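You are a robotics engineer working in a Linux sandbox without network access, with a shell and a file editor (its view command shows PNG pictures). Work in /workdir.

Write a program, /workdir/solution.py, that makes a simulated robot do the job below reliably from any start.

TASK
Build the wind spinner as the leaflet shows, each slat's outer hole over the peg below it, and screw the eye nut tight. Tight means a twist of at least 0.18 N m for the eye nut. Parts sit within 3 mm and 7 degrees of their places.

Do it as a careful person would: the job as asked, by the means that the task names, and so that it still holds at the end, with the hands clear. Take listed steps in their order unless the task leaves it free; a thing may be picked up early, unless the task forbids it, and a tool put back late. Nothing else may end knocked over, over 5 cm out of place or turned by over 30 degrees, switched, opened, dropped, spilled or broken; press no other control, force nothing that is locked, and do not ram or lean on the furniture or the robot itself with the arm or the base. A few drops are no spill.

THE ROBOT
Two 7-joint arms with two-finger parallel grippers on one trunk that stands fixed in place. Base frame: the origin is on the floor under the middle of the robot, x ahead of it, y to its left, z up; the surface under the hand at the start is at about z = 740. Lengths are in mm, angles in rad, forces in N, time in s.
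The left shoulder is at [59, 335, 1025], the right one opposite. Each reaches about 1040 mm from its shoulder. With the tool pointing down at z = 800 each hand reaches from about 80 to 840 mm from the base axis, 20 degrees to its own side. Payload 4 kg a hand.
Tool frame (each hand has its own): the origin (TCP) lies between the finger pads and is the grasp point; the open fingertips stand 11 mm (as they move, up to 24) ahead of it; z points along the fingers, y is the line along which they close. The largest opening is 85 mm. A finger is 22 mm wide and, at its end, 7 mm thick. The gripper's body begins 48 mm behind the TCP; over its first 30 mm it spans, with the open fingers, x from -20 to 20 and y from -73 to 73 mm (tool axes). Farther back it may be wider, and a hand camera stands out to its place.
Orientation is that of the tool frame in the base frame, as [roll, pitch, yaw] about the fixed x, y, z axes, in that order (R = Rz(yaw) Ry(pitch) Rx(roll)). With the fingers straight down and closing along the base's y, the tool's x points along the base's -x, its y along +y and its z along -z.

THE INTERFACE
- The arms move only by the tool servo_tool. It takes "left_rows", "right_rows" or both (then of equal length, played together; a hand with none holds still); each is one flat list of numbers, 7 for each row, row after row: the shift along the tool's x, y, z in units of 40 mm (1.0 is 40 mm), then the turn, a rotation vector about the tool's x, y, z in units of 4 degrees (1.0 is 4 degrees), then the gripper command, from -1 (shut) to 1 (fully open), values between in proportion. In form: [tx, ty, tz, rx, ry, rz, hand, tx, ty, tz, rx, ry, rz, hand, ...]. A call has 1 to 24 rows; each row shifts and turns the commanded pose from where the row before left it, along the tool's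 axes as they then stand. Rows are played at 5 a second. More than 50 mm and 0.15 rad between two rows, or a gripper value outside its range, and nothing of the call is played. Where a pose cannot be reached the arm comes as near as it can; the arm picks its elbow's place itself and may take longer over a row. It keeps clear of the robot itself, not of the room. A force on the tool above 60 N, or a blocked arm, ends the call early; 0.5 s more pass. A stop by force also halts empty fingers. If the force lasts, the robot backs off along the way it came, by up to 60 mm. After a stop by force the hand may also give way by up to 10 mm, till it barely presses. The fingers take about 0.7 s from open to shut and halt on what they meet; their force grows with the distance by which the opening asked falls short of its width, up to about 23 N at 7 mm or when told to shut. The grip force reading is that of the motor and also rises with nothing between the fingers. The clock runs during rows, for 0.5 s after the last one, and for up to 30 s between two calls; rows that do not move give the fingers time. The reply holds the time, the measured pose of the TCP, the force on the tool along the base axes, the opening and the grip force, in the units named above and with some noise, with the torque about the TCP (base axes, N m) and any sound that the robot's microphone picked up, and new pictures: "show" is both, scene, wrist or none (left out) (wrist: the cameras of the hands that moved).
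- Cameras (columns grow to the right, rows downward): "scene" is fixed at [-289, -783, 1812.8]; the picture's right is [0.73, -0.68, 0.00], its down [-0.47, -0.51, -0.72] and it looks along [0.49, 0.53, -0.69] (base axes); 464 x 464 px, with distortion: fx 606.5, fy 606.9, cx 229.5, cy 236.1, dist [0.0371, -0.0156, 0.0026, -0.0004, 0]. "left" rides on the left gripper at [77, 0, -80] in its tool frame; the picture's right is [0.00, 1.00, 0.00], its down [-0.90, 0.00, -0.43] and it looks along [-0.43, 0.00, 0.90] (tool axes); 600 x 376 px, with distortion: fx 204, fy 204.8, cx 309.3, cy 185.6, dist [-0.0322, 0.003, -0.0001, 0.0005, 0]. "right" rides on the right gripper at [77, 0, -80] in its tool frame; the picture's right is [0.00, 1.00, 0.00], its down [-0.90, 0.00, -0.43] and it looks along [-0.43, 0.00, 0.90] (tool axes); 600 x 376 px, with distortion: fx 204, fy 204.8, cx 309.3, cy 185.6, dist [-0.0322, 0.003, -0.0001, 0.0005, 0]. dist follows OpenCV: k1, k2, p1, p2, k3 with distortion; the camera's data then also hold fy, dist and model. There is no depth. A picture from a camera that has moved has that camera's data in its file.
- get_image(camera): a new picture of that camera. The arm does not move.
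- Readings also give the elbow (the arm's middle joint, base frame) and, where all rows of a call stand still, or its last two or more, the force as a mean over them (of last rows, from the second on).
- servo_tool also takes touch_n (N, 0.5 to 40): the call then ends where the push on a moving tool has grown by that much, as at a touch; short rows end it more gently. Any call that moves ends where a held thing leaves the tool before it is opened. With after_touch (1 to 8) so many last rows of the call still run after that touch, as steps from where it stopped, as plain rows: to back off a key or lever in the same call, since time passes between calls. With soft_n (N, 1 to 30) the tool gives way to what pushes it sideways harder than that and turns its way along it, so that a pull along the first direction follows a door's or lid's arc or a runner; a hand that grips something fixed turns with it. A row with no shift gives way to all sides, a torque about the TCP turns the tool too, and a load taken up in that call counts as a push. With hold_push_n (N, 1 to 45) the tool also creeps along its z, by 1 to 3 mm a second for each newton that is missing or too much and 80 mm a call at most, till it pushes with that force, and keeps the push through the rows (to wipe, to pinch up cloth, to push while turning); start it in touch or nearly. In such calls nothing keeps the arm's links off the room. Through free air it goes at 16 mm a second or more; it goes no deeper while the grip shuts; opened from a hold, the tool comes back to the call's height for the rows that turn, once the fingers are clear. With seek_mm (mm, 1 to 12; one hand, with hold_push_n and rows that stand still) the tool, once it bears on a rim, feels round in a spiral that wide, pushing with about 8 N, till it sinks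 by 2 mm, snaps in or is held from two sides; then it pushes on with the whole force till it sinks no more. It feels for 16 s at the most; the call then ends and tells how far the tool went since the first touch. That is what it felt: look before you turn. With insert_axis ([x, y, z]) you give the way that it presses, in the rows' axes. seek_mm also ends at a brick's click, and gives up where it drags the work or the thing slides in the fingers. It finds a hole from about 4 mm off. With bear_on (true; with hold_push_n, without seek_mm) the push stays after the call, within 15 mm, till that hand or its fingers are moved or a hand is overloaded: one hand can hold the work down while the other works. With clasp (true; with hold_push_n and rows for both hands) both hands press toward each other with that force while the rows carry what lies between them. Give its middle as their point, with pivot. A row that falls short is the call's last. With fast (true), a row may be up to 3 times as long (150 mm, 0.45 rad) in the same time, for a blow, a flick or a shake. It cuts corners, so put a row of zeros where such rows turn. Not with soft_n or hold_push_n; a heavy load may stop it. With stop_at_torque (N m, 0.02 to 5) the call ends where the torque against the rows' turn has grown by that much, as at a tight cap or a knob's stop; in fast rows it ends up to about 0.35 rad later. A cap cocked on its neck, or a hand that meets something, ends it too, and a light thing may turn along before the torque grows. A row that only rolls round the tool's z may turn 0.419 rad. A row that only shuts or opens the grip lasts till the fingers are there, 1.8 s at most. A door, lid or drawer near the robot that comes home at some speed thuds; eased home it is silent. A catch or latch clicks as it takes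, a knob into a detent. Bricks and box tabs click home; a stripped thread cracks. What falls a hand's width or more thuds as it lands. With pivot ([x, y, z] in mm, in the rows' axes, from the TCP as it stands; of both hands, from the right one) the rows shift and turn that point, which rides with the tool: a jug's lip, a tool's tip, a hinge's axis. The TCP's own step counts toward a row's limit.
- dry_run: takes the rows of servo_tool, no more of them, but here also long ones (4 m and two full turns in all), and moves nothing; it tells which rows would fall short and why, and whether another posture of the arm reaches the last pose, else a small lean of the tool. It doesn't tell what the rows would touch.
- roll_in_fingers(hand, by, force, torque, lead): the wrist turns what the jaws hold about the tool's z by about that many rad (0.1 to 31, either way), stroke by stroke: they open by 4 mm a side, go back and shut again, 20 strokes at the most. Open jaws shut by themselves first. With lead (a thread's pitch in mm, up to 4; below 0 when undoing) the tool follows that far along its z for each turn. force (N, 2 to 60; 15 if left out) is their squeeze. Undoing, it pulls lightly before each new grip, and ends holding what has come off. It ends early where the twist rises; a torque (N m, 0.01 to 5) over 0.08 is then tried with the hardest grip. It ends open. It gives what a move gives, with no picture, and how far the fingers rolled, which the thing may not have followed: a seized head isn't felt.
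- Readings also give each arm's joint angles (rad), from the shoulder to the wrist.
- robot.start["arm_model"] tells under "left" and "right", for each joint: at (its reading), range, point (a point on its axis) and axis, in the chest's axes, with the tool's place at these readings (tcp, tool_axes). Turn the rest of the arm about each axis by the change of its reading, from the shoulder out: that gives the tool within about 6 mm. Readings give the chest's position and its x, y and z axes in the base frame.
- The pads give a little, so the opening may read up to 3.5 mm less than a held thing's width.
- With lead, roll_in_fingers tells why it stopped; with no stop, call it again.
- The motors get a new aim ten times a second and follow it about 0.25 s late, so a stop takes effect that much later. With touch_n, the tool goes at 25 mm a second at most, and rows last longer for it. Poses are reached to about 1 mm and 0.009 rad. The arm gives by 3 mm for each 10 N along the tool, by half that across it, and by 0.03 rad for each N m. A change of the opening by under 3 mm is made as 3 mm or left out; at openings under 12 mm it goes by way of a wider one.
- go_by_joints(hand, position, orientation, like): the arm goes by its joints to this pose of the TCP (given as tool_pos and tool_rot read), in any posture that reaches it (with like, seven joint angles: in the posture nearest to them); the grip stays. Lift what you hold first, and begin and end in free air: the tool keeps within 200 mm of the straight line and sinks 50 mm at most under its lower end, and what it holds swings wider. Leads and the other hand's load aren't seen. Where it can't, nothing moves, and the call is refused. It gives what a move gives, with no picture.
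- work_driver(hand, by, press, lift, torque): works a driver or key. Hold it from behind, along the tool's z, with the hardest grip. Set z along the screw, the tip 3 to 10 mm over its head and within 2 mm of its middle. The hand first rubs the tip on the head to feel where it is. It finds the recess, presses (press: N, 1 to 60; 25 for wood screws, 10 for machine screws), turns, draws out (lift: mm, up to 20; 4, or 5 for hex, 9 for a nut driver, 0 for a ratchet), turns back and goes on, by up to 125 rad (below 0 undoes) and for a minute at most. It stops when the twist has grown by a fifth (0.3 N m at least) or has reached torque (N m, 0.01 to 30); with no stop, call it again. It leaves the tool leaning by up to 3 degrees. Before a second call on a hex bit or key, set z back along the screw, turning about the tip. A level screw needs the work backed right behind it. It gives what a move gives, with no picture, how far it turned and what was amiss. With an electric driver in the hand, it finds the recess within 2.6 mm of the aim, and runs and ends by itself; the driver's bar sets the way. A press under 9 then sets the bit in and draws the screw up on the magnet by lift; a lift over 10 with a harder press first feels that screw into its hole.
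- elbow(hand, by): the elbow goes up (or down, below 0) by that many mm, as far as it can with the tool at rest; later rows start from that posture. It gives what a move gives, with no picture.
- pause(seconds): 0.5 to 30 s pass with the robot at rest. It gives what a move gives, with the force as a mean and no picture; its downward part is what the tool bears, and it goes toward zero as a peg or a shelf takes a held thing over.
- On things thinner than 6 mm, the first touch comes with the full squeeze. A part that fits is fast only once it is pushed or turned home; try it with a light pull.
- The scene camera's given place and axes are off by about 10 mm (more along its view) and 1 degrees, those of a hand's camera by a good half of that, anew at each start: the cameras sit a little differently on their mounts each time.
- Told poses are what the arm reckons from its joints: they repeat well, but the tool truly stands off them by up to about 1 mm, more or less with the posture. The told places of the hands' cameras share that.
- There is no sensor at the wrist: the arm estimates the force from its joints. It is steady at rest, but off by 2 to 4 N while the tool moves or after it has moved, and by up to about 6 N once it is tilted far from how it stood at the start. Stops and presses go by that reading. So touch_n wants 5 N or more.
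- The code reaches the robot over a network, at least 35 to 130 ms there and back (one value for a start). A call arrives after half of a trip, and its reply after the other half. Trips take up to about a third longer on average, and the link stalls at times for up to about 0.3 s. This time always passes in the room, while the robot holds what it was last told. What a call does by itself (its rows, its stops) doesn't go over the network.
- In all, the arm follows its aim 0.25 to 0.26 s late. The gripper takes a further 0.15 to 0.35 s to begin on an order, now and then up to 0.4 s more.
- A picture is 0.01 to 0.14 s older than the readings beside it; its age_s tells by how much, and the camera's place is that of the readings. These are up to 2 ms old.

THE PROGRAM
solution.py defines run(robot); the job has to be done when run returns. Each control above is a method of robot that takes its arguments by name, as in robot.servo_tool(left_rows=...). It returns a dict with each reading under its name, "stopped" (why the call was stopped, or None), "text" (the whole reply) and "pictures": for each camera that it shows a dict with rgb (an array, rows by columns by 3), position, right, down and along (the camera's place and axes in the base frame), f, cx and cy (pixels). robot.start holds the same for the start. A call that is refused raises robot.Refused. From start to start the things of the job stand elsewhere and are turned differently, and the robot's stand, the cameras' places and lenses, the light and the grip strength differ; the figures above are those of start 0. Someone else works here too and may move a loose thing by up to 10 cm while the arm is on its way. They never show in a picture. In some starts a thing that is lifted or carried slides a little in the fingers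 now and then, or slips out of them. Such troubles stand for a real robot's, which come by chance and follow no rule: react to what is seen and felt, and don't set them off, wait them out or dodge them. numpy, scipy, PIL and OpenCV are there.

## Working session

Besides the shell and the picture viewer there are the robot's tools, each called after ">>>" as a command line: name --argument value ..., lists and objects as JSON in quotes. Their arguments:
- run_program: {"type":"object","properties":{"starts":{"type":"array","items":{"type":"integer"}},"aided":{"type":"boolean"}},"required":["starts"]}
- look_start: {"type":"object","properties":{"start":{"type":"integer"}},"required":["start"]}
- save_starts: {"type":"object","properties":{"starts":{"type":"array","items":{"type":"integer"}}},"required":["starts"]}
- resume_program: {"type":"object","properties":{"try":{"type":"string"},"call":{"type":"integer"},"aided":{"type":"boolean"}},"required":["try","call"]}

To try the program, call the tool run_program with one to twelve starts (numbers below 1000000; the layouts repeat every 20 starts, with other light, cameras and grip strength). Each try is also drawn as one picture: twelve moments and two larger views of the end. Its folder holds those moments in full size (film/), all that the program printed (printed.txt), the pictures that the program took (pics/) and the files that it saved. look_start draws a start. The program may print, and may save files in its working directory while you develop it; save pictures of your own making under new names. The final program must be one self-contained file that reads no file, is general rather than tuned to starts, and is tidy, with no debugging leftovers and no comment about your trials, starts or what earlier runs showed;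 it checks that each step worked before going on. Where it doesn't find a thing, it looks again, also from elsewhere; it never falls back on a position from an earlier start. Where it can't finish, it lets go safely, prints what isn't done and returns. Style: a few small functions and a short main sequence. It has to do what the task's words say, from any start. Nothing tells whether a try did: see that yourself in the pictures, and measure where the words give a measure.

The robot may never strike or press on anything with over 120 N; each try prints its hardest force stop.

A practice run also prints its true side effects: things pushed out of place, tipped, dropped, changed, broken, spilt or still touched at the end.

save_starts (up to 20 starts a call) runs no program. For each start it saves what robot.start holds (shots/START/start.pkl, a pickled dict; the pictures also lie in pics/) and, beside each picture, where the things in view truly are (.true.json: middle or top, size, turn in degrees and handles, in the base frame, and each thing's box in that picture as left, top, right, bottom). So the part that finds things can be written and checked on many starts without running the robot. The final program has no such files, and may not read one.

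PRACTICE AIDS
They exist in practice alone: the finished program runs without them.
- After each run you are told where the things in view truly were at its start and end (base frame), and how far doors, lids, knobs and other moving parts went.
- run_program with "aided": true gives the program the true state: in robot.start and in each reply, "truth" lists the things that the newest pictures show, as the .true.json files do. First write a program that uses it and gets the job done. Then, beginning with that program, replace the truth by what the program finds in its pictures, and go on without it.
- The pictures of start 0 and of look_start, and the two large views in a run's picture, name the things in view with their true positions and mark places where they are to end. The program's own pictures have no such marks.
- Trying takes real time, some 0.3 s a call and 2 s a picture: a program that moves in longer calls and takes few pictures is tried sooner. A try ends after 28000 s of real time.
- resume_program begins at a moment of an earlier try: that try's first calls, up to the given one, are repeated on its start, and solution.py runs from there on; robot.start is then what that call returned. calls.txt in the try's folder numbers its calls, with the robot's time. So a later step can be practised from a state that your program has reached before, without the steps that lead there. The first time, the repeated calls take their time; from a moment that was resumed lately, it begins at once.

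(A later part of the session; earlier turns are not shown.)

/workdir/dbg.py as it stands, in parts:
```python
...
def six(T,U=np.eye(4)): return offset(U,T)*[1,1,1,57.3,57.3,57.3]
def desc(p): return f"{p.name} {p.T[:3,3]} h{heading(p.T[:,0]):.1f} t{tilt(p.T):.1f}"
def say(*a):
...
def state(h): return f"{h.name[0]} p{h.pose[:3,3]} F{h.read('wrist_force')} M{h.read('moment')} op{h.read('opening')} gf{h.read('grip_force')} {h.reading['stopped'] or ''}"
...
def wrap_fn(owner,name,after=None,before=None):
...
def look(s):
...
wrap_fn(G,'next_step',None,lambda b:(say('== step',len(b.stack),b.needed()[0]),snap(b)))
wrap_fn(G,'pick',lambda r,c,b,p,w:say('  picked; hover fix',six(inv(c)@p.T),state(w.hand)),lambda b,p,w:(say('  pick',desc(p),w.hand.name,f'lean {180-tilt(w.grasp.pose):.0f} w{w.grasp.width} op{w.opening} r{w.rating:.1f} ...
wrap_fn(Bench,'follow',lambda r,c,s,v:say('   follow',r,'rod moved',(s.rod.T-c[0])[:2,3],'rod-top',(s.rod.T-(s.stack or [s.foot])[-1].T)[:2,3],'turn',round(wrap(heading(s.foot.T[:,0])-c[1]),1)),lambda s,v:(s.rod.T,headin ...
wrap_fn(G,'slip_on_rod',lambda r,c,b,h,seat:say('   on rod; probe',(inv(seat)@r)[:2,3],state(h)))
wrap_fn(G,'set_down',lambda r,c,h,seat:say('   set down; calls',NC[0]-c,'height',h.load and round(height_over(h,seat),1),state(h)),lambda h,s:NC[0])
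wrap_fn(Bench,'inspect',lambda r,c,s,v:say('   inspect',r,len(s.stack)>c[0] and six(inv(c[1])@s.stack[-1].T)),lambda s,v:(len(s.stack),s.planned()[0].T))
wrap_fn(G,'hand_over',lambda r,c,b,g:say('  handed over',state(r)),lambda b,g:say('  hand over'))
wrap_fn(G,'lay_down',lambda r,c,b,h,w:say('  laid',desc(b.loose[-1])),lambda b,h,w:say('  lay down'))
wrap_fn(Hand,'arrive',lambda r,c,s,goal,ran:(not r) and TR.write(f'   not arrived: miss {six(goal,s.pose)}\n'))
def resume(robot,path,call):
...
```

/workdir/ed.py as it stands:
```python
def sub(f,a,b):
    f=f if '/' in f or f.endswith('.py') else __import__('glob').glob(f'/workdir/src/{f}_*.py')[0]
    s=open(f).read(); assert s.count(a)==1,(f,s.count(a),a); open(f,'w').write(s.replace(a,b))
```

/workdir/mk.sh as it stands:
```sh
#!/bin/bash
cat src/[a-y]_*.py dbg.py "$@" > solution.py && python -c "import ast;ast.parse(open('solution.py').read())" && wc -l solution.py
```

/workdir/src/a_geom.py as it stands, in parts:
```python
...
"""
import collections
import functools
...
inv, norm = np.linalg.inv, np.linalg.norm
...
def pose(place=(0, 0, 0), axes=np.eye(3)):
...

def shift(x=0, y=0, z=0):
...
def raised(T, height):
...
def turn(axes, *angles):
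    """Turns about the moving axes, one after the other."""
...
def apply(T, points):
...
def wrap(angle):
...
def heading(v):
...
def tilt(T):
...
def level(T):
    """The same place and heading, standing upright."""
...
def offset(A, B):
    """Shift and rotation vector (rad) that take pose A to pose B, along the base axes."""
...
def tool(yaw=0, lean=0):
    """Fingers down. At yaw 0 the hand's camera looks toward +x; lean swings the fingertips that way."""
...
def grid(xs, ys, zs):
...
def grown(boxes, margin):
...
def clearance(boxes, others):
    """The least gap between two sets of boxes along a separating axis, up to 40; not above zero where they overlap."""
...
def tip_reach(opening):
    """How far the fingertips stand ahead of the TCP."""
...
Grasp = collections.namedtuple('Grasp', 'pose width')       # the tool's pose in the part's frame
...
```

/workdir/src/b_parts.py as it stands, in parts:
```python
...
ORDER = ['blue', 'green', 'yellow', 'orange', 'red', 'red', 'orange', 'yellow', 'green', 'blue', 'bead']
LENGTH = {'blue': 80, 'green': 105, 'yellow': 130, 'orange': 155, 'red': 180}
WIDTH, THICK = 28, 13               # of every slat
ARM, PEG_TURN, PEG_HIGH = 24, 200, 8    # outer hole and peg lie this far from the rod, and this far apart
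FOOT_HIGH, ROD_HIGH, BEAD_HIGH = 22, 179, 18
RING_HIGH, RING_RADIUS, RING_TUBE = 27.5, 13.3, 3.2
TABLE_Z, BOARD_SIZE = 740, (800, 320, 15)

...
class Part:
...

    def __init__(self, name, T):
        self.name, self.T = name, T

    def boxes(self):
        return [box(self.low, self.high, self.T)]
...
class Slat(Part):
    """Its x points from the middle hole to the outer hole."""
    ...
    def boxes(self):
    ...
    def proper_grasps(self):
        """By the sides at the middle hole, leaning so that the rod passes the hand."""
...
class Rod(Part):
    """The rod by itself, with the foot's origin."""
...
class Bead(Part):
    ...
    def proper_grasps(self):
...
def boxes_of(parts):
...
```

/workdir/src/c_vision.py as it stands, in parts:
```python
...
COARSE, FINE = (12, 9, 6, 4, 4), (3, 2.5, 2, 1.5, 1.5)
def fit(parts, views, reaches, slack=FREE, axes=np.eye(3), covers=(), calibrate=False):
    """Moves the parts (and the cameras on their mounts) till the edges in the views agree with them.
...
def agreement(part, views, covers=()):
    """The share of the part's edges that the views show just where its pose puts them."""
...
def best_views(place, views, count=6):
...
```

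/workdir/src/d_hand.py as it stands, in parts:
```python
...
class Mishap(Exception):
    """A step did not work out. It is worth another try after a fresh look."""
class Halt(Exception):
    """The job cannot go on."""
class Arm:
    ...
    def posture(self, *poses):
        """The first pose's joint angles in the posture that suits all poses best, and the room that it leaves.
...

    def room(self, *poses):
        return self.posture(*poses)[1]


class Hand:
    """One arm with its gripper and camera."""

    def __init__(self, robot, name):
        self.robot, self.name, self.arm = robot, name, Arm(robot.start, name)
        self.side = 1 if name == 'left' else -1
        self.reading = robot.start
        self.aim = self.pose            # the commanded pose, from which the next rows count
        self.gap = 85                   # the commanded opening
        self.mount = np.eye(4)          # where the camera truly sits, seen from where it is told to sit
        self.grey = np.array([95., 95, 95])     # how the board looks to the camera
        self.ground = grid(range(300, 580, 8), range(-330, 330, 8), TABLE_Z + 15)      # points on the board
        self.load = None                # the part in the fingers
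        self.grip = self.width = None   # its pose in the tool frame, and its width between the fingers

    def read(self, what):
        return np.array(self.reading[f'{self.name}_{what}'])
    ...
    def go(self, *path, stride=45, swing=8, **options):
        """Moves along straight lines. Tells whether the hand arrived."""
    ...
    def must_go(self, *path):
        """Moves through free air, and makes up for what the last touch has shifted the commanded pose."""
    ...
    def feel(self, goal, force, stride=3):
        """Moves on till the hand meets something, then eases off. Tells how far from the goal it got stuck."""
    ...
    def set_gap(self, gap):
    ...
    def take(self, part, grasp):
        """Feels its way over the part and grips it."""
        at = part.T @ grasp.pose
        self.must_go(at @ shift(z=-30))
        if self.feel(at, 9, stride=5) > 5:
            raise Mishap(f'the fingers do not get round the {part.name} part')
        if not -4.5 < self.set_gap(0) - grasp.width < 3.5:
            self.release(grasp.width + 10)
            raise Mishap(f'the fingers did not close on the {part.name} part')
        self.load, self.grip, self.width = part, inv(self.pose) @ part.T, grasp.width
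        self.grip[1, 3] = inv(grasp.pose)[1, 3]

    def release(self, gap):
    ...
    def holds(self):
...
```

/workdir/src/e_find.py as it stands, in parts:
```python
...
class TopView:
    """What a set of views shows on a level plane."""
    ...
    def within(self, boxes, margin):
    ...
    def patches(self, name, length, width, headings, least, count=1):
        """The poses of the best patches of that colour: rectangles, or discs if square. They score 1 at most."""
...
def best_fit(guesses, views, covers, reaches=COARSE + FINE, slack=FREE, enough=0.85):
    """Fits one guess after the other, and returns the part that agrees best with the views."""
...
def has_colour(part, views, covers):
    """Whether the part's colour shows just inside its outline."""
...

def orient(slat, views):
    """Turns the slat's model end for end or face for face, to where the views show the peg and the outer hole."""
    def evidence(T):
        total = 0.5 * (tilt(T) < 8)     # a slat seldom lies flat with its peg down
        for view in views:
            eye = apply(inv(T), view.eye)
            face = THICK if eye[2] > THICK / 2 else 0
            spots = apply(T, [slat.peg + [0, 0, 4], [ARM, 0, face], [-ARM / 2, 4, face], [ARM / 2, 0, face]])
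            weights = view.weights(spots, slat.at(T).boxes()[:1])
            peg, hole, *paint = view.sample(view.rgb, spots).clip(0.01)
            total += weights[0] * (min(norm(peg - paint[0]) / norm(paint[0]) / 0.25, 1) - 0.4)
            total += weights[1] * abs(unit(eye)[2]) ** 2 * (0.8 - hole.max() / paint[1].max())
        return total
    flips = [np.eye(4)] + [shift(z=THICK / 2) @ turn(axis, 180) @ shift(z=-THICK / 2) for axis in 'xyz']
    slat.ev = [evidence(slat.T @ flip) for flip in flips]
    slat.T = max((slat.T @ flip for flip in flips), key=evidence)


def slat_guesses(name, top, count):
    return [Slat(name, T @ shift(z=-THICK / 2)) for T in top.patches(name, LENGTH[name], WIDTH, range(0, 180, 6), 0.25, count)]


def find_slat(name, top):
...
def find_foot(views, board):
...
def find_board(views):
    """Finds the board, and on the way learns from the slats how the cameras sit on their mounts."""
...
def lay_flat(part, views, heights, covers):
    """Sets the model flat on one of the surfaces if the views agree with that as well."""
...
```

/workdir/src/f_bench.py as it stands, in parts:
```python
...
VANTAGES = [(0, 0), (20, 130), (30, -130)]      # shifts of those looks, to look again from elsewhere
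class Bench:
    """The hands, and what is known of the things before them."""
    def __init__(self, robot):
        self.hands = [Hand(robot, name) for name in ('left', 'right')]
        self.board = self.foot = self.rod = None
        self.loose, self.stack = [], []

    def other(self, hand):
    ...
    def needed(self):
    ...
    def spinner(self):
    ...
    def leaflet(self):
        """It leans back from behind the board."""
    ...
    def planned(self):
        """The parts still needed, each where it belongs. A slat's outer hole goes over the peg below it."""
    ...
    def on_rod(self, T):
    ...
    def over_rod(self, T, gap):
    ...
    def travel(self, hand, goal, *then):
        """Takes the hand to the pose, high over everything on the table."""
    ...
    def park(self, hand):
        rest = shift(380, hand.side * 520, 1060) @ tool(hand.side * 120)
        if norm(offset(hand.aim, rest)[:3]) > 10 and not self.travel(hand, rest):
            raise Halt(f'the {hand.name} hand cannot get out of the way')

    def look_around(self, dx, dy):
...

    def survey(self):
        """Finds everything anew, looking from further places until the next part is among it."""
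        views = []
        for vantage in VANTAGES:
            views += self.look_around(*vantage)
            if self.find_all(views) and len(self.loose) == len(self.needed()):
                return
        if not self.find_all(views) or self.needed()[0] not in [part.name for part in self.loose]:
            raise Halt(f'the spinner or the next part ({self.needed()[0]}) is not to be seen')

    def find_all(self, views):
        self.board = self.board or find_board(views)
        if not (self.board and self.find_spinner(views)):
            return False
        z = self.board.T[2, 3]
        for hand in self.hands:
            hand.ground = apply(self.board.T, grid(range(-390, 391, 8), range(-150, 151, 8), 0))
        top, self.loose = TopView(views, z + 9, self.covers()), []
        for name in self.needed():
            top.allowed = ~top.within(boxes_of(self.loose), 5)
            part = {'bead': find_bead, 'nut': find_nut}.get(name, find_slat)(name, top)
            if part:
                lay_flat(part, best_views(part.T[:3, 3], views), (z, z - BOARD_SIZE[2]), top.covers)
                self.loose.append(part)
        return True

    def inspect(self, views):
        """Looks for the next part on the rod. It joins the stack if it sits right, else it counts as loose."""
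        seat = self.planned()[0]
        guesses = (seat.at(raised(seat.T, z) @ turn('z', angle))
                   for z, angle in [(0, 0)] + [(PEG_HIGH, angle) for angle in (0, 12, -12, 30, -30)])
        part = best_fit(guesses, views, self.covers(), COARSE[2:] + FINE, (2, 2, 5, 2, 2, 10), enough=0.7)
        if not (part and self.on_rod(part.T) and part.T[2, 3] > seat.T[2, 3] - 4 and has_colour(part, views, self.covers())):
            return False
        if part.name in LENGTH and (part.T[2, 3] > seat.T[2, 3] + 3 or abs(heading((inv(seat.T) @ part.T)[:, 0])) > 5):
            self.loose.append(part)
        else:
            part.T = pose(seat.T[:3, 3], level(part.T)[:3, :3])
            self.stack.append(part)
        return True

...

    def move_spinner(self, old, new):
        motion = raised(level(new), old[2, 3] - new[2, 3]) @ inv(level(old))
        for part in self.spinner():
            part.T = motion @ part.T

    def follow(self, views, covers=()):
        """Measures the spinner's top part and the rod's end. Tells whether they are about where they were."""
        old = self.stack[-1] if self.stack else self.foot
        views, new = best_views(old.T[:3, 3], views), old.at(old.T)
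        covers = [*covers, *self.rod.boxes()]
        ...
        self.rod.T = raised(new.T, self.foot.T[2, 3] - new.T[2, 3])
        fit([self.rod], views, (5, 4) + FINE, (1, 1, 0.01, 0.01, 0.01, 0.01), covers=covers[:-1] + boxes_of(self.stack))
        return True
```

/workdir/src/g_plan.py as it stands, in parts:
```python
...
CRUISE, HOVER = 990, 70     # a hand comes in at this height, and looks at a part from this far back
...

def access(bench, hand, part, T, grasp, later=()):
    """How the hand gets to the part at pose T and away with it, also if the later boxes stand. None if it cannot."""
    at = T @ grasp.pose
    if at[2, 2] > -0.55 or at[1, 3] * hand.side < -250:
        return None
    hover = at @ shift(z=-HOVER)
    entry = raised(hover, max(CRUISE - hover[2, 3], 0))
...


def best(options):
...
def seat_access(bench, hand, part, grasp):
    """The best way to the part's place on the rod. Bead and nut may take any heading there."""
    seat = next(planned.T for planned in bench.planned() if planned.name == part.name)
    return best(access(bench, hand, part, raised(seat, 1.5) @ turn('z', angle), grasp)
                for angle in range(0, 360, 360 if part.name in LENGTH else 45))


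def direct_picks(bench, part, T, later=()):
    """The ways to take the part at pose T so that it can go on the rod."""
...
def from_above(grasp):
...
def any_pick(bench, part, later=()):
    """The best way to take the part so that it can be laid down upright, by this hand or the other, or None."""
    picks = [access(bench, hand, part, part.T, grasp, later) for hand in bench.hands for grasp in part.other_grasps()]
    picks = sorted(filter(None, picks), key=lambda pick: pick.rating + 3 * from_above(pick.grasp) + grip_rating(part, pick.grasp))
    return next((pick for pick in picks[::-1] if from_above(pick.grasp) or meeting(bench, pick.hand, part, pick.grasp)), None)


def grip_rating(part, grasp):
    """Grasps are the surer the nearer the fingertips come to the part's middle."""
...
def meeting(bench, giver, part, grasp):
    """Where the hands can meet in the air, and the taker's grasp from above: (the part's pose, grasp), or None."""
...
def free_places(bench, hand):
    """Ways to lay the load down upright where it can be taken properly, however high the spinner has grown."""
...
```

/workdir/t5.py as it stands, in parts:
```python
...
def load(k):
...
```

```bash
cd /workdir; cat t10.py; cat par.sh; cat dev.py; cat t9.py; cat rp.py
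```

```text
from t9 import *
def gd(g):
    tip=g.pose@shift(z=tip_reach(g.width)); return f'w{g.width:.0f} tip{tip[:3,3].round()} z{g.pose[:3,2].round(1)}'
def sim_rearr(b,p):
    w=any_pick(b,p)
    if not w: return f'<<{p.name} IMPOSSIBLE>> '
    o=f'<{p.name} t{tilt(p.T):.0f} {w.hand.name[0]} r{w.rating:.1f} {gd(w.grasp)} sp{w.opening-w.grasp.width:.0f}'
    h,g=w.hand,w.grasp
    if not from_above(g):
        T,g=meeting(b,h,p,g); h=b.other(h); o+=f' -> {gd(g)}'
    h.load,h.grip,h.width=p,inv(g.pose),g.width
    pl=next(free_places(b,h),None); h.load=None
    if not pl: return o+' NO PLACE>> '
    p.T=pl.T; return o+f' to {p.T[:2,3].round()} r{pl.rating:.1f}> '
for k in map(int,sys.argv[1:]):
    b=bench_of(k); out=f'{k}: '; t=time.time()
    for name in ORDER+['nut']:
        p=min((p for p in b.loose if p.name==name),key=lambda p:norm(p.T[:2,3]-b.rod.T[:2,3]))
        for o in b.loose:
            if o is not p and in_the_way(b,o) and any_pick(b,o): out+='\n      early '+sim_rearr(b,o)
        w=best(direct_picks(b,p,p.T))
        if not w: out+='\n      '+sim_rearr(b,p); w=best(direct_picks(b,p,p.T))
        if w: out+=f'{name[0]}{w.hand.name[0].upper()}{180-tilt(w.grasp.pose):.0f}'+(f'({w.opening-w.grasp.width:.0f})' if w.opening-w.grasp.width<15.9 else '')+' '
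        else: out+=f'{name}-FAIL '
        p.T=b.planned()[0].T; b.loose.remove(p); b.stack.append(p)
    print(out,'t',round(time.time()-t),flush=True)
#!/bin/bash
OMP_NUM_THREADS=1 python $1 0 1 2 3 4 5 6 7 8 9 > my/o1.txt 2>&1 &
OMP_NUM_THREADS=1 python $1 10 11 12 13 14 15 16 17 18 19 > my/o2.txt 2>&1
wait; cat my/o1.txt my/o2.txt | sed 's/np.float64//g'
import pickle,json,glob,sys,time
exec(''.join(open(f).read() for f in sorted(glob.glob('/workdir/src/[a-y]_*.py'))))
np.set_printoptions(suppress=True,linewidth=200,precision=2)
class FakeHand:
    def __init__(s,name): s.name=name; s.mount=np.eye(4); s.grey=np.array([95.,95,95]); s.ground=grid(range(300, 580, 8), range(-330, 330, 8), TABLE_Z + 15); s.side=1 if name=='left' else -1; s.shoulder=np.array([59,335*s.side,1025])
    def read(s,w): return s.opening
def mkviews(ds,hands=None):
    hands=hands or {n:FakeHand(n) for n in ('left','right')}
    out=[]
    for d in ds:
        h=hands[d['hand']]; h.pose=d['tool']; h.opening=d['opening']; out.append(View(d,h))
    return hands,out
def truth(s):
    th={}
    for c in ['scene','left','right']:
        for t in json.load(open(f'/workdir/shots/{s%20}/pics/000_{c}.true.json'))['things']: th.setdefault((t['name'],tuple(t['centre'])),t)
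    return list(th.values())
def draw(v,parts,S=2,crop=None,covers=()):
    im=cv2.resize((255*np.clip(v.rgb/2.6,0,1)**0.8).astype(np.uint8)[:,:,::-1],None,fx=S,fy=S,interpolation=cv2.INTER_CUBIC)
    for part in parts:
        P,sl,miss=measure(part,v,2,covers)
        if len(P)==0: continue
        for p,m in zip(v.pixels(P),miss):
            cv2.circle(im,(int((p[0]+.5)*S*16-8),int((p[1]+.5)*S*16-8)),14,(255,255,255) if abs(m)<0.8 else (255,0,255),-1,cv2.LINE_AA,4)
    if crop is not None: im=im[crop[1]*S:crop[3]*S,crop[0]*S:crop[2]*S]
    return im
def desc(p): return f"{p.name:7s} {p.T[:3,3]} head {heading(p.T[:,0]):7.1f} tilt {tilt(p.T):6.1f}"
def mdesc(h): return offset(np.eye(4),h.mount)*[1,1,1,57.3,57.3,57.3]
from dev import *
from t4 import tcmp
class FakeRobot:
    def __init__(s,k): s.start=pickle.load(open(f'shots/{k}/start.pkl','rb'))
def bench_of(k):
    b=Bench(FakeRobot(k)); m,found=pickle.load(open(f'surv/{k}_found.pkl','rb'))
    mk=lambda n,T:{'board':Board,'foot':Foot,'bead':Bead,'nut':Nut}.get(n,Slat)(n,T)
    P=[mk(*f) for f in found]; b.board,b.foot,b.loose=P[0],P[1],P[2:]; b.rod=Rod('rod',b.foot.T); return b
if __name__=='__main__':
  for k in map(int,sys.argv[1:]):
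    hands,V=mkviews(pickle.load(open(f'surv/{k}.pkl','rb'))); TR=truth(k)
    b=Bench(FakeRobot(k)); b.hands=list(hands.values()); t=time.time(); ok=b.find_all(V)
    print(k,ok,'t',round(time.time()-t),'n',len(b.loose),'z',round(b.board.T[2,3],1))
    for p in [b.board,b.foot]+b.loose:
        d,dh,dt,tt=tcmp(p,TR); ag=agreement(p,best_views(p.T[:3,3],V),b.covers() if p in b.loose else ())
        if norm(d)>2.5 or abs(dh)>2 or abs(dt)>3 or ag<0.55: print('   ',p.name,d,round(dh,1),round(dt,1),'tilt',tt['tilt'],'ag',round(ag,2))
    pickle.dump((dict((n,h.mount) for n,h in hands.items()),[(p.name,p.T) for p in [b.board,b.foot]+b.loose]),open(f'surv/{k}_found.pkl','wb'))
from dev import *
class FakeRobot:
    def __init__(s,k): s.start=pickle.load(open(f'/workdir/shots/{k%20}/start.pkl','rb'))
def restore(b,S):
    for h,d in zip(b.hands,S['hands']):
        for k,v in d.items(): setattr(h,k,v)
        if h.load: h.load=new_part(*h.load)
    b.board,b.foot,b.rod=Board('board',S['board']),Foot('foot',S['foot']),Rod('rod',S['rod'])
    b.loose=[new_part(*p) for p in S['loose']]; b.stack=[new_part(*p) for p in S['stack']]
    return b
def rundir(n): return glob.glob(f'/workdir/runs/{n:03d}_start{CUR[0]}*')[0]
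def bench_at(d,call):
    k=int(d.split('start')[1].split('_')[0].split('/')[0]); return restore(Bench(FakeRobot(k)),pickle.load(open(f'{d}/snap_{call}.pkl','rb')))
def logs(d): return pickle.load(open(f'{d}/log.pkl','rb'))
def view_of(L,i):
    d=L[i]; h=FakeHand(d['hand']); h.mount=d['mount']; h.grey=d['grey']; h.pose=d['tool']; h.opening=d['opening']; return View(d,h)
def six(T,U=np.eye(4)): return offset(U,T)*[1,1,1,57.3,57.3,57.3]
def sheet(ims,cols=2):
    ims=list(ims); ims+=[ims[0]*0]*(-len(ims)%cols)
    cv2.imwrite('/workdir/my/z.png',np.vstack([np.hstack(ims[i:i+cols]) for i in range(0,len(ims),cols)]))
```

```bash
cd /workdir; cp -r src my/src_bak1; cat > my/e1.py <<'EOF'
import sys; sys.path.insert(0,'/workdir')
from ed import sub
# ---- parts
sub('b','''    def __init__(self, name, T):
        self.name, self.T = name, T
''','''    def __init__(self, name, T):
        self.name, self.T = name, T
        self.views = []     # that show it where it lies
''')
sub('b',"RING_HIGH, RING_RADIUS, RING_TUBE = 27.5, 13.3, 3.2\n","RING_HIGH, RING_RADIUS, RING_TUBE, PITCH = 27.5, 13.3, 3.2, 1      # of the eye nut\n")
# ---- hand
sub('d','''    def room(self, *poses):
        return self.posture(*poses)[1]
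''','''    def room(self, *poses):
        return self.posture(*poses)[1]

    def winding(self, joints):
        """How far the wrist stands turned from the middle of its range, the way that tightens a nut."""
        return np.degrees(self.sense * joints[6])
''')
sub('d','''        self.grip = self.width = None   # its pose in the tool frame, and its width between the fingers
''','''        self.grip = self.width = None   # its pose in the tool frame, and its width between the fingers
        self.way_back = []              # to where it was picked up
''')
sub('d','''            raise Mishap(f'the fingers do not get round the {part.name} part')
        if not''','''            raise Mishap(f'the fingers do not get round the {part.name} part')
        self.grab(part, grasp)

    def grab(self, part, grasp):
        if not''')
sub('d','''        self.load = None
        self.set_gap(gap)
''','''        self.load, self.way_back = None, []
        self.set_gap(gap)
''')
# ---- find
sub('e','''def orient(slat, views):
    """Turns the slat's model end for end or face for face, to where the views show the peg and the outer hole."""
''','''def orient(slat, views):
    """Turns the slat's model end for end or face for face, to where the views show the peg and the outer hole."""
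    slat.views = views

''')
sub('e',"    slat.ev = [evidence(slat.T @ flip) for flip in flips]\n","")
sub('e','''    return [Slat(name, T @ shift(z=-THICK / 2)) for T in top.patches(name, LENGTH[name], WIDTH, range(0, 180, 6), 0.25, count)]
''','''    patches = top.patches(name, LENGTH[name], WIDTH, range(0, 180, 6), 0.25, count)
    return [Slat(name, T @ shift(z=-THICK / 2)) for T in patches]
''')
# ---- bench
sub('f','''        self.loose, self.stack = [], []
''','''        self.loose, self.stack = [], []     # the parts still to go on the rod, and those that sit right on it
        self.failed = []                    # tool poses at which a grasp has failed
''')
sub('f',"raise Halt(f'the {hand.name} hand cannot get out of the way')","raise Mishap(f'the {hand.name} hand cannot get out of the way')")
s=open('src/f_bench.py').read()
i=s.index('    def survey(self):'); j=s.index('    def move_spinner(')
s=s[:i]+'''    def survey(self):
        """Finds everything anew, and looks from further places while something is missing."""
        views = []
        for vantage in VANTAGES:
            views += self.look_around(*vantage)
            found = self.find_all(views)
            if found and len(self.loose) == len(self.needed()):
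                return
        if not found or self.needed()[0] not in [part.name for part in self.loose]:
            raise Halt(f'the spinner or the {self.needed()[0]} part is nowhere to be seen')

    def find_all(self, views):
        self.board, self.loose = self.board or find_board(views), []
        if self.foot:
            self.inspect(views)
        if not (self.board and self.find_spinner(views)):
            return False
        for hand in self.hands:
            hand.ground = apply(self.board.T, grid(range(-390, 391, 8), range(-150, 151, 8), 0))
        missing = self.needed()[len(self.loose):]
        for height in range(9, FOOT_HIGH + 20 + THICK * len(self.stack), 22):
            top = missing and TopView(views, self.board.T[2, 3] + height, self.covers())
            missing = [name for name in missing if not self.find_part(name, top)]
        return True

    def find_part(self, name, top):
        top.allowed = ~top.within(boxes_of(self.loose), 5)
        part = {'bead': find_bead, 'nut': find_nut}.get(name, find_slat)(name, top)
        if not part or clearance(part.boxes(), boxes_of(self.stack + self.loose + [self.foot])) < -6:
            return False
        z = self.board.T[2, 3]
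        lay_flat(part, best_views(part.T[:3, 3], top.views), (z, z - BOARD_SIZE[2]), top.covers)
        self.loose.append(part)
        return True

    def see_on_rod(self, views):
        """The next part, if the views show it on the rod."""
        seat, covers = self.planned()[0], self.covers()
        ways = [(0, 0)] + [(PEG_HIGH / 2, angle) for angle in sorted(range(-84, 90, 12), key=abs)]
        guesses = (seat.at(raised(seat.T, z) @ turn('z', angle)) for z, angle in ways)
        part = best_fit(guesses, views, covers, COARSE[2:] + FINE, (2, 2, 5, 2, 2, 10), enough=0.7)
        if part and self.on_rod(part.T) and part.T[2, 3] > seat.T[2, 3] - 4 and has_colour(part, views, covers):
            return part

    def inspect(self, views):
        """Looks for the next part on the rod. It joins the stack if it sits right; a nut counts as loose yet."""
        seat, part = self.planned()[0].T, self.see_on_rod(views)
        if not part:
            return False
        askew = part.T[2, 3] > seat[2, 3] + 3 or abs(heading((inv(seat) @ part.T)[:, 0])) > 5
        if part.name == 'nut' or part.name in LENGTH and askew:
            self.loose.append(part)
        else:
            part.T = pose(seat[:3, 3], level(part.T)[:3, :3])
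            self.stack.append(part)
        return True

    def find_spinner(self, views):
        """Finds the foot, or the spinner by its top slat."""
        perched = boxes_of(part for part in self.loose if self.on_rod(part.T))
        if not (self.stack or perched):
            foot = find_foot(views, self.board)
            if foot:
                self.foot, self.rod = foot, Rod('rod', foot.T)
            return bool(foot)
        if self.follow(views, perched):
            return True
        for old in self.stack[:len(ORDER) - 1][-1:]:
            new = find_slat(old.name, TopView(views, old.T[2, 3] + 9))
            if new and abs(new.T[2, 3] - old.T[2, 3]) < 4 and tilt(new.T) < 12:
                self.move_spinner(old.T, new.T)
                return self.follow(views)

'''+s[j:]
s=s.replace('''        fit([self.rod], views, (5, 4) + FINE, (1, 1, 0.01, 0.01, 0.01, 0.01), covers=covers[:-1] + boxes_of(self.stack))
''','''        covers = covers[:-1] + boxes_of(self.stack)
        fit([self.rod], views, (5, 4) + FINE, (1, 1, 0.01, 0.01, 0.01, 0.01), covers=covers)
''')
open('src/f_bench.py','w').write(s)
# ---- plan
sub('g','''    if at[2, 2] > -0.55 or at[1, 3] * hand.side < -250:
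        return None
''','''    if at[2, 2] > -0.55 or at[1, 3] * hand.side < -250 or sum(alike(at, other) for other in bench.failed) > 1:
        return None
''')
sub('g','''def access(bench''','''def alike(A, B):
    """Whether two tool poses bring the fingertips to the same spots."""
    return norm(apply(A, [0, 0, 24]) - apply(B, [0, 0, 24])) < 8 and abs(A[:3, 1] @ B[:3, 1]) > 0.9


def access(bench''')
sub('g','''    return best(access(bench, hand, part, raised(seat, 1.5) @ turn('z', angle), grasp)
                for angle in range(0, 360, 360 if part.name in LENGTH else 45))
''','''    ways = filter(None, (access(bench, hand, part, raised(seat, 1.5) @ turn('z', angle), grasp)
                         for angle in range(0, 360, 360 if part.name in LENGTH else 45)))
    return best(way for way in ways if part.name != 'nut' or hand.arm.winding(hand.arm.posture(way.lift)[0]) < -45)
''')
sub('g','''    """The best way to the part's place on the rod. Bead and nut may take any heading there."""''','''    """The best way to the part's place on the rod. The bead may take any heading, the nut one to turn on from."""''')
sub('g','''    picks = sorted(filter(None, picks), key=lambda pick: pick.rating + 3 * from_above(pick.grasp) + grip_rating(part, pick.grasp))
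    return next((pick for pick in picks[::-1] if from_above(pick.grasp) or meeting(bench, pick.hand, part, pick.grasp)), None)
''','''    picks = [pick._replace(rating=pick.rating + 3 * from_above(pick.grasp) + grip_rating(part, pick.grasp))
             for pick in filter(None, picks)]
    for pick in sorted(picks, key=lambda pick: -pick.rating):
        if from_above(pick.grasp) or meeting(bench, pick.hand, part, pick.grasp):
            return pick
''')
EOF
python my/e1.py
cat > src/h_act.py <<'EOF'


# ---------------------------------------------------------------- picking up and laying down

def come_to(bench, way, *path):
    hand, at = way.hand, way.T @ way.grasp.pose
    bench.park(bench.other(hand))
    if not bench.travel(hand, way.entry, at, at @ shift(z=-HOVER), way.lift):
        raise Mishap(f'the {hand.name} hand found no way')
    hand.must_go(*path)


def close_in(bench, part, way):
    """Measures the part again from just before it. Gives the way to it, or None if that has to be planned anew."""
    hand, grasp, before = way.hand, way.grasp, part.T
    hand.gap = 85
    come_to(bench, way, part.T @ grasp.pose @ shift(z=-HOVER))
    views, covers = [hand.look()], bench.covers()
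    seen = best_fit([part.at(part.T)], views, covers, COARSE[2:] + FINE, (4, 4, 0.5, 0.5, 0.5, 4))
    if not (seen and has_colour(seen, views, covers)):
        raise Mishap(f'the {part.name} part is not where it was')
    part.T = seen.T
    if part.name in LENGTH:
        orient(part, part.views + views)
    better = norm(offset(before, part.T)[3:]) < 0.5 and access(bench, hand, part, part.T, grasp)
    return better or hand.must_go(way.entry)


def pick(bench, part, way):
    """Takes the part and lifts it. Tells whether it has."""
    way = close_in(bench, part, way)
    if not way:
        return False
    hand, at = way.hand, part.T @ way.grasp.pose
    bench.failed.append(at)     # till it has worked
    hand.set_gap(way.opening)
    hand.take(part, way.grasp)
    if hand.feel(way.lift, 15, stride=45) > 4:
        hand.feel(at, 7)
        hand.release(way.opening)
        raise Mishap(f'the {part.name} part does not come up')
    bench.failed.pop()
    bench.loose.remove(part)
    hand.way_back = [] if bench.on_rod(part.T) else [way]
    hand.must_go(way.entry)
    return True


def let_go(hand, way):
    """Opens the fingers and draws back to where the hand sees the part."""
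    hand.release(way.opening)
    hand.must_go(hand.aim @ shift(z=-HOVER))
    hand.set_gap(85)
    return hand.look()


def lay_down(bench, hand):
    """Lays the load down upright in a free place, or else back where it lay."""
    part = hand.load
    for way in itertools.chain(itertools.islice(free_places(bench, hand), 3), hand.way_back):
        at = way.T @ inv(hand.grip)
        come_to(bench, way, way.lift)
        if hand.feel(raised(at, -5), 7) < 15:
            part.T, part.views = way.T, [let_go(hand, way)]
            bench.loose.append(part)
            hand.must_go(way.entry)
            if not best_fit([part], part.views, bench.covers(), COARSE + FINE, (6, 6, 0.01, 0.01, 0.01, 6)):
                raise Mishap(f'the {part.name} part did not stay as it was laid down')
            return
        hand.must_go(way.lift, way.entry)
    put_aside(bench, hand)
    raise Mishap(f'the {part.name} part could not be laid down as planned')


def put_aside(bench, hand):
    """Lowers whatever the fingers hold, by feel, onto the emptiest part of the board."""
    things = [*boxes_of(bench.loose + bench.spinner()), bench.leaflet()]
    spots = [bench.board.T @ shift(x, y, 24) @ tool(yaw) for x, y, yaw in grid(range(-280, 281, 40), (-50, 0, 50), (0, 90))]
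    spot = max((T for T in spots if hand.arm.room(T, raised(T, 250)) > 0), key=lambda T: clearance(hand.boxes(T), things))
    bench.park(bench.other(hand))
    if bench.travel(hand, raised(spot, 250), spot):
        hand.feel(spot, 7, stride=10)
        hand.release(85)
        hand.go(raised(spot, 250))


def hand_over(bench, giver):
    part, taker = giver.load, bench.other(giver)
    giver.look()
    T, grasp = meeting(bench, giver, part, Grasp(inv(giver.grip), giver.width)) or (None, None)
    if not (grasp and bench.travel(giver, T @ inv(giver.grip))):
        raise Mishap('the hands cannot meet')
    giver.look()
    part.T = giver.pose @ giver.grip
    at = part.T @ grasp.pose
    taker.set_gap(grasp.width + 16)
    if not bench.travel(taker, at @ shift(z=-HOVER - 40), at):
        raise Mishap('the hands cannot meet')
    taker.take(part, grasp)
    giver.release(giver.width + 16)
    giver.must_go(giver.aim @ shift(z=-HOVER - 40))
    return taker


def rearrange(bench, wanted):
    """Takes the part up anyhow and lays it down upright in a free place; if it is hemmed in, one of its neighbours."""
    gaps = {part: clearance(part.boxes(), wanted.boxes()) for part in bench.loose if part is not wanted}
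    for part in [wanted, *sorted((part for part in gaps if gaps[part] < 30), key=gaps.get)]:
        way = any_pick(bench, part)
        if way:
            break
    else:
        bench.failed.clear()
        raise Mishap(f'no hand can get at the {wanted.name} part')
    if pick(bench, part, way):
        hand = way.hand if from_above(way.grasp) else hand_over(bench, way.hand)
        bench.park(bench.other(hand))
        hand.look()
        lay_down(bench, hand)


# ---------------------------------------------------------------- work on the rod

# shifts to try, one after the other, when a hole does not meet the rod at once
PROBES = [(0, 0), (1.4, 0), (-1.4, 0), (0, 1.4), (0, -1.4), (2.8, 0), (-2.8, 0),
          (1.6, 2), (-1.6, 2), (1.6, -2), (-1.6, -2)]
TIGHT = 0.28    # N m; well over the 0.18 that is asked, as the reading is rough


def sight_rod(bench, hand):
    """Looks at the rod from both sides. Gives the way to the load's place on it."""
    way = seat_access(bench, hand, hand.load, Grasp(inv(hand.grip), hand.width))
    if not (way and bench.travel(hand, way.lift @ shift(y=70), way.lift, way.T @ way.grasp.pose)):
        raise Mishap('the hand cannot bring the part to the rod')
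    views = [hand.look()]
    hand.must_go(way.lift @ shift(y=-70))
    views.append(hand.look())
    if not bench.follow(views):
        bench.find_spinner(views)
        raise Mishap('the spinner is not where it was')
    seat = bench.planned()[0].T if hand.load.name in LENGTH else pose(bench.planned()[0].T[:3, 3], way.T[:3, :3])
    way = access(bench, hand, hand.load, raised(seat, 1.5), Grasp(inv(hand.grip), hand.width))
    if not way or abs(way.T[:2, 3] - apply(way.T @ way.grasp.pose, [0, 0, tip_reach(hand.width)])[:2]).max() > 12:
        raise Mishap('the part has moved too far in the fingers')
    return way._replace(T=seat)


def height_over(hand, T):
    return (hand.pose @ hand.grip)[2, 3] - T[2, 3]


def touch_rod(bench, hand, T):
    """Lowers the load onto the rod's end, over T. Tells how far it has sunk below that end."""
    top = bench.over_rod(T, 0)
    if height_over(hand, top) < 4:
        hand.must_go(raised(hand.aim, 5 - height_over(hand, top)))
    hand.must_go(raised(top, 5) @ inv(hand.grip))
    hand.feel(raised(top, -8) @ inv(hand.grip), 7 if hand.load.name == 'nut' else 10, stride=2)
    return -height_over(hand, top)


def slip_on_rod(bench, hand, seat):
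    """Feels the hole onto the rod; the nut sinks only a little deeper than beside it. Gives the seat as it was felt."""
    enough = touch_rod(bench, hand, seat @ shift(y=5.5)) + 2 if hand.load.name == 'nut' else 5
    for probe in PROBES:
        if touch_rod(bench, hand, seat @ shift(*probe)) > enough:
            return seat @ shift(*probe)
    hand.must_go(raised(hand.aim, 25))
    raise Mishap('the hole does not meet the rod')


def set_down(hand, seat):
    """Guides the load down the rod, and turns it a little either way till it sinks over the peg."""
    for angle in (0, 2, -2, 4, -4, 0):
        at = seat @ turn('z', angle) @ inv(hand.grip)
        hand.feel(raised(at, min(PEG_HIGH + 3, height_over(hand, seat) + 4)), 12, stride=45)
        hand.feel(raised(at, -3), 12, stride=2)
        if not hand.holds() or height_over(hand, seat) < 2.8:
            return
    raise Mishap('the part does not sink to its place')


def twist(hand, angle, press, limit):
    """Turns the nut on, bearing down by so many mm that the spinner stays. Gives the angle and the last torque read."""
    pressed = raised(hand.aim, -press)
    hand.go(pressed, stride=5)
    if hand.reading['stopped']:
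        raise Mishap('the hand was stopped over the nut')
    hand.aim = pressed
    hand.go(pressed @ turn('z', angle / 2), pressed @ turn('z', angle), stop_at_torque=limit)
    turned, torque = wrap(heading(pressed[:, 0]) - heading(hand.pose[:, 0]) - 90) + 90, hand.read('moment')[2]
    hand.aim = pressed @ turn('z', turned)
    hand.go(hand.pose)
    return turned, torque


def put_on_rod(bench, hand):
    way = sight_rod(bench, hand)
    seat = slip_on_rod(bench, hand, way.T)
    if hand.load.name == 'nut':
        twist(hand, 170, 3, 0.3)
    else:
        set_down(hand, seat)
    found = bench.inspect([let_go(hand, way)])
    hand.must_go(way.entry)
    if not found:
        raise Mishap('the part is not on the rod')


def screw_down(hand, nut, grasp, seat):
    """Turns the nut stroke by stroke, in short ones once it resists, till it holds the twist that is asked."""
    resists = False
    for _ in range(30):
        back = (90, 180) if hand.arm.winding(hand.read('joint angles')) > 45 else (0,)
        hand.must_go(*(nut.T @ turn('z', angle) @ grasp.pose for angle in back))
        nut.T, height = nut.T @ turn('z', back[-1]), max(nut.T[2, 3] - seat[2, 3], 0)
        hand.grab(nut, grasp)
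        angle, limit = (25, 0.45) if resists else (min(90 - hand.arm.winding(hand.read('joint angles')), 180), 0.3)
        turned, torque = twist(hand, angle, np.interp(height, (3, 6), (20, 8)), limit)
        hand.release(46)
        nut.T = raised(nut.T, -min(turned / 360 * PITCH, height)) @ turn('z', -turned)
        borne = torque - hand.read('moment')[2]
        if borne > TIGHT:
            return
        resists = borne > TIGHT / 2 or turned < angle - 8
    raise Mishap('the nut does not get tight')


def screw_tight(bench, nut):
    seat = bench.planned()[0].T
    way = best(access(bench, hand, nut, level(nut.T), grasp) for hand in bench.hands for grasp in nut.proper_grasps())
    if not (way and close_in(bench, nut, way)):
        raise Mishap('no hand can get at the nut')
    nut.T = level(nut.T)
    way.hand.set_gap(46)
    screw_down(way.hand, nut, way.grasp, seat)
    seen = bench.see_on_rod([let_go(way.hand, way._replace(opening=46))])
    if not seen or seen.T[2, 3] > seat[2, 3] + 3:
        raise Mishap('the nut is not down on the bead')
    bench.stack.append(bench.loose.pop())
EOF
cat > src/i_main.py <<'EOF'


# ---------------------------------------------------------------- the job

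def in_the_way(bench, part):
    """Whether no hand could get at the part any more once the next slat is on."""
    later = grown(boxes_of(bench.stack + bench.planned()[:1]), 6)
    near = norm(part.T[:2, 3] - bench.rod.T[:2, 3]) < 260
    return near and not any(direct_picks(bench, part, part.T, later)) and not any_pick(bench, part, later)


def next_step(bench):
    name = bench.needed()[0]
    parts = [part for part in bench.loose if part.name == name]
    if not parts:
        raise Mishap(f'the {name} part has not been seen yet')
    part = min(parts, key=lambda part: norm((part.T - bench.rod.T)[:2, 3]))
    if name == 'nut' and bench.on_rod(part.T):
        return screw_tight(bench, part)
    for other in bench.loose:
        if other is not part and in_the_way(bench, other) and any_pick(bench, other):
            return rearrange(bench, other)
    way = best(direct_picks(bench, part, part.T))
    if not way:
        rearrange(bench, part)
    elif pick(bench, part, way):
        put_on_rod(bench, way.hand)


def free_hands(bench):
    """Draws the hands back from what they were at, and lays down what they still hold."""
    for hand in bench.hands:
        if hand.holds() and bench.on_rod(hand.pose @ hand.grip):
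            above = bench.over_rod(hand.pose @ hand.grip, 25)
            if hand.load.name == 'nut' and height_over(hand, above) < -25:
                hand.release(46)
            else:
                hand.feel(above @ inv(hand.grip), 15, stride=45)
        if not hand.load:
            hand.go(hand.aim @ shift(z=-HOVER))
    for hand in bench.hands:
        if hand.load:
            lay_down(bench, hand)
        elif hand.gap == 0 and hand.read('opening') > 3:
            put_aside(bench, hand)


def build(bench):
    """Works step by step; after a mishap it empties the hands and looks at everything again."""
    for attempt in range(15):
        try:
            if attempt:
                free_hands(bench)
            bench.survey()
            for _ in range(4 * len(bench.needed())):
                next_step(bench)
                if not bench.needed():
                    return
        except Mishap as mishap:
            print(f'Trying again: {mishap}.')
    with contextlib.suppress(Mishap):
        free_hands(bench)
    raise Halt('too much went wrong')


def run(robot):
    bench = Bench(robot)
    try:
        build(bench)
        print('The wind spinner is built and its eye nut is tight.')
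    except Halt as halt:
        print(f'Stopped: {halt}. Not done: {", ".join(bench.needed())}.')
    for hand in bench.hands:
        with contextlib.suppress(Mishap):
            bench.park(hand)
EOF
sed -i 's/^import collections$/import collections\nimport contextlib/' src/a_geom.py
python - <<'EOF'
import re
s=open('/workdir/dbg.py').read()
s=s.replace("wrap_fn(G,'lay_down',lambda r,c,b,h,w:say('  laid',desc(b.loose[-1])),lambda b,h,w:say('  lay down'))","wrap_fn(G,'lay_down',lambda r,c,b,h:say('  laid',desc(b.loose[-1])),lambda b,h:say('  lay down'))\nwrap_fn(G,'put_aside',None,lambda b,h:say('  put aside'))\nwrap_fn(G,'touch_rod',lambda r,c,b,h,T:(h.load.name=='nut' or r<5) and say('    touch',round(r,1),state(h)))\nwrap_fn(G,'twist',lambda r,c,h,a,p,l:(TQ.__setitem__(0,r[1]),say('   twist',round(a),round(p),l,'->',round(r[0]),r[1],state(h))))\nwrap_fn(Hand,'release',lambda r,c,s,g:g==46 and say('      borne',round(TQ[0]-s.read('moment')[2],2)))\nwrap_fn(Bench,'see_on_rod',lambda r,c,s,v:r and say('   see',r.name,six(inv(s.planned()[0].T)@r.T),round(agreement(r,v,s.covers()),2)))\nTQ=[0]")
s=s.replace("wrap_fn(Bench,'follow',lambda r,c,s,v:","wrap_fn(Bench,'follow',lambda r,c,s,v,*a:").replace("lambda s,v:(s.rod.T,heading","lambda s,v,*a:(s.rod.T,heading")
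s=s.replace("wrap_fn(Bench,'inspect',lambda r,c,s,v:say('   inspect',r,len(s.stack)>c[0] and six(inv(c[1])@s.stack[-1].T)),lambda s,v:(len(s.stack),s.planned()[0].T))","wrap_fn(Bench,'inspect',lambda r,c,s,v:len(s.stack)>c or say('   inspect',r,'NOT STACKED'),lambda s,v:len(s.stack))")
s=s.replace("say('  picked; hover fix'","say('  picked',r,'hover fix'")
open('/workdir/dbg.py','w').write(s)
EOF
cat > x_res.py <<'EOF'
def _run(robot):
    b=resume(robot,'/workdir/runs/017_start0',399)
    while b.needed(): next_step(b)
    for h in b.hands: b.park(h)
EOF
./mk.sh x_res.py; ls runs/017_start0/*.pkl | tail -4; ls runs/024_start0
```

```text
1669 solution.py
runs/017_start0/snap_373.pkl
runs/017_start0/snap_399.pkl
runs/017_start0/snap_54.pkl
runs/017_start0/snap_77.pkl
calls.txt
film
film.png
log.pkl
pics
printed.txt
snap_418.pkl
solution.py
start.pkl
top.pkl
trace.txt
```

```bash
cd /workdir; ls runs/017_start0/start.pkl || cp shots/0/start.pkl runs/017_start0/start.pkl; awk '/^    finally: pickle.dump\(LOG/{f=1;next} f' runs/024_start0/solution.py | head -8
```

```text
def _run(robot):
    b=resume(robot,'/workdir/runs/017_start0',399)
    nut=b.loose[0]; way=best(direct_picks(b,nut,nut.T)); pick(b,nut,way); h=way.hand
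    way=sight_rod(b,h); seat=way.T
    say('grip',h.grip[:3,3],six(h.grip,turn('y',180)),'q',h.read('joint angles'))
    top=b.over_rod(seat,0)
    s=np.sign(h.arm.axis[6]@h.arm.tool[:3,2])
    back=np.degrees(s*h.read('joint angles')[6]+1.6)
ls: cannot access 'runs/017_start0/start.pkl': No such file or directory
```

>>> resume_program --try "017_start0" --call 399

```text
start 0: the program ran to its end; ended at 1092 s after 102 calls; force stops 1, the hardest at 60 N; side effects: spinner eye is still touched; picture: runs/029_start0/film.png
truly, at the start (base frame, mm): spinner rod middle [387.0, -35.0, 845.0], turned 86.0 degrees; blue slat middle [309.0, 307.0, 765.0], turned 113.0 degrees; green slat middle [266.0, -340.0, 765.0], turned 90.0 degrees; yellow slat middle [326.0, 170.0, 765.0], turned -90.0 degrees; orange slat middle [449.0, -449.0, 765.0], turned -10.0 degrees; red slat middle [386.0, 180.0, 765.0], turned 90.0 degrees; red slat middle [326.0, -340.0, 765.0], turned -90.0 degrees; orange slat middle [270.0, 174.0, 765.0], turned 81.0 degrees; yellow slat middle [506.0, -330.0, 765.0], turned 90.0 degrees; green slat middle [493.0, 251.0, 765.0], turned -48.0 degrees; blue slat middle [386.0, -320.0, 765.0], turned -90.0 degrees; pine bead middle [506.0, 120.0, 764.0], turned -90.0 degrees; eye nut middle [300.0, 26.0, 764.0], turned 140.0 degrees; wind spinner leaflet middle [648.0, -80.0, 873.0], turned -90.0 degrees; grey work board middle [386.0, -80.0, 747.0], turned -90.0 degrees
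truly, at the end (base frame, mm): spinner rod middle [388.0, -34.0, 845.0], turned 85.0 degrees; blue slat middle [388.0, -33.0, 904.0], turned 86.0 degrees; green slat middle [388.0, -34.0, 891.0], turned -113.0 degrees; yellow slat middle [388.0, -34.0, 813.0], turned 125.0 degrees; orange slat middle [388.0, -33.0, 865.0], turned -154.0 degrees; red slat middle [388.0, -33.0, 839.0], turned 166.0 degrees; red slat middle [388.0, -33.0, 852.0], turned 6.0 degrees; orange slat middle [388.0, -33.0, 826.0], turned -34.0 degrees; yellow slat middle [388.0, -33.0, 878.0], turned 47.0 degrees; green slat middle [388.0, -34.0, 800.0], turned -75.0 degrees; blue slat middle [388.0, -34.0, 787.0], turned 86.0 degrees; pine bead middle [388.0, -34.0, 916.0], turned 19.0 degrees; eye nut middle [388.0, -34.0, 947.0], turned -46.0 degrees; grey work board middle [386.0, -80.0, 747.0], turned -90.0 degrees; wind spinner leaflet middle [648.0, -80.0, 873.0], turned -90.0 degrees; scrap tray middle [408.0, 810.0, 752.0], turned -90.0 degrees
4.1 962.2] F[-1.5 -0.1 -0.6] M[-0.26 -0.48 -0.03] op6.8 gf23.2 
[486 1050s r776]       borne 0.01
[491 1066s r897]    twist 180 20 0.3 -> 180 0.13 r p[388.1 -34.4 961.7] F[-0.5  0.2  1.4] M[-0.1  -0.36  0.07] op6.8 gf22.2 
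[492 1068s r906]       borne 0.07
[497 1083s r1004]    twist 180 20 0.3 -> 180 0.15 r p[388.3 -34.  961.2] F[-1.1  3.   1.5] M[-0.66 -0.53  0.04] op6.8 gf23.3 
[498 1084s r1006]       borne 0.11
[501 1091s r1014]   stopped: servo_tool stopped in row 4 (right hand): the force on the tool passed its limit at 60 N (the readings are from after the stop); the commanded pose is now the measured one
Traceback (most recent call last):
  File "solution.py", line 1663, in run
    try: _run(Counted(robot))
         ~~~~^^^^^^^^^^^^^^^^
  File "solution.py", line 1668, in _run
    while b.needed(): next_step(b)
                      ~~~~~~~~~^^^
  File "solution.py", line 1612, in g
    r=f(*a,**k)
  File "solution.py", line 1523, in next_step
    return screw_tight(bench, part)
  File "solution.py", line 1500, in screw_tight
    screw_down(way.hand, nut, way.grasp, seat)
    ~~~~~~~~~~^^^^^^^^^^^^^^^^^^^^^^^^^^^^^^^^
  File "solution.py", line 1483, in screw_down
    turned, torque = twist(hand, angle, np.interp(height, (3, 6), (20, 8)), limit)
                     ~~~~~^^^^^^^^^^^^^^^^^^^^^^^^^^^^^^^^^^^^^^^^^^^^^^^^^^^^^^^^
  File "solution.py", line 1612, in g
    r=f(*a,**k)
  File "solution.py", line 1452, in twist
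    raise Mishap('the hand was stopped over the nut')
<run_path>.Mishap: the hand was stopped over the nut
Traceback (most recent call last):
  File "solution.py", line 1663, in run
    try: _run(Counted(robot))
         ~~~~^^^^^^^^^^^^^^^^
  File "solution.py", line 1668, in _run
    while b.needed(): next_step(b)
                      ~~~~~~~~~^^^
  File "solution.py", line 1612, in g
    r=f(*a,**k)
  File "solution.py", line 1523, in next_step
    return screw_tight(bench, part)
  File "solution.py", line 1500, in screw_tight
    screw_down(way.hand, nut, way.grasp, seat)
    ~~~~~~~~~~^^^^^^^^^^^^^^^^^^^^^^^^^^^^^^^^
  File "solution.py", line 1483, in screw_down
    turned, torque = twist(hand, angle, np.interp(height, (3, 6), (20, 8)), limit)
                     ~~~~~^^^^^^^^^^^^^^^^^^^^^^^^^^^^^^^^^^^^^^^^^^^^^^^^^^^^^^^^
  File "solution.py", line 1612, in g
    r=f(*a,**k)
  File "solution.py", line 1452, in twist
    raise Mishap('the hand was stopped over the nut')
<run_path>.Mishap: the hand was stopped over the nut
```

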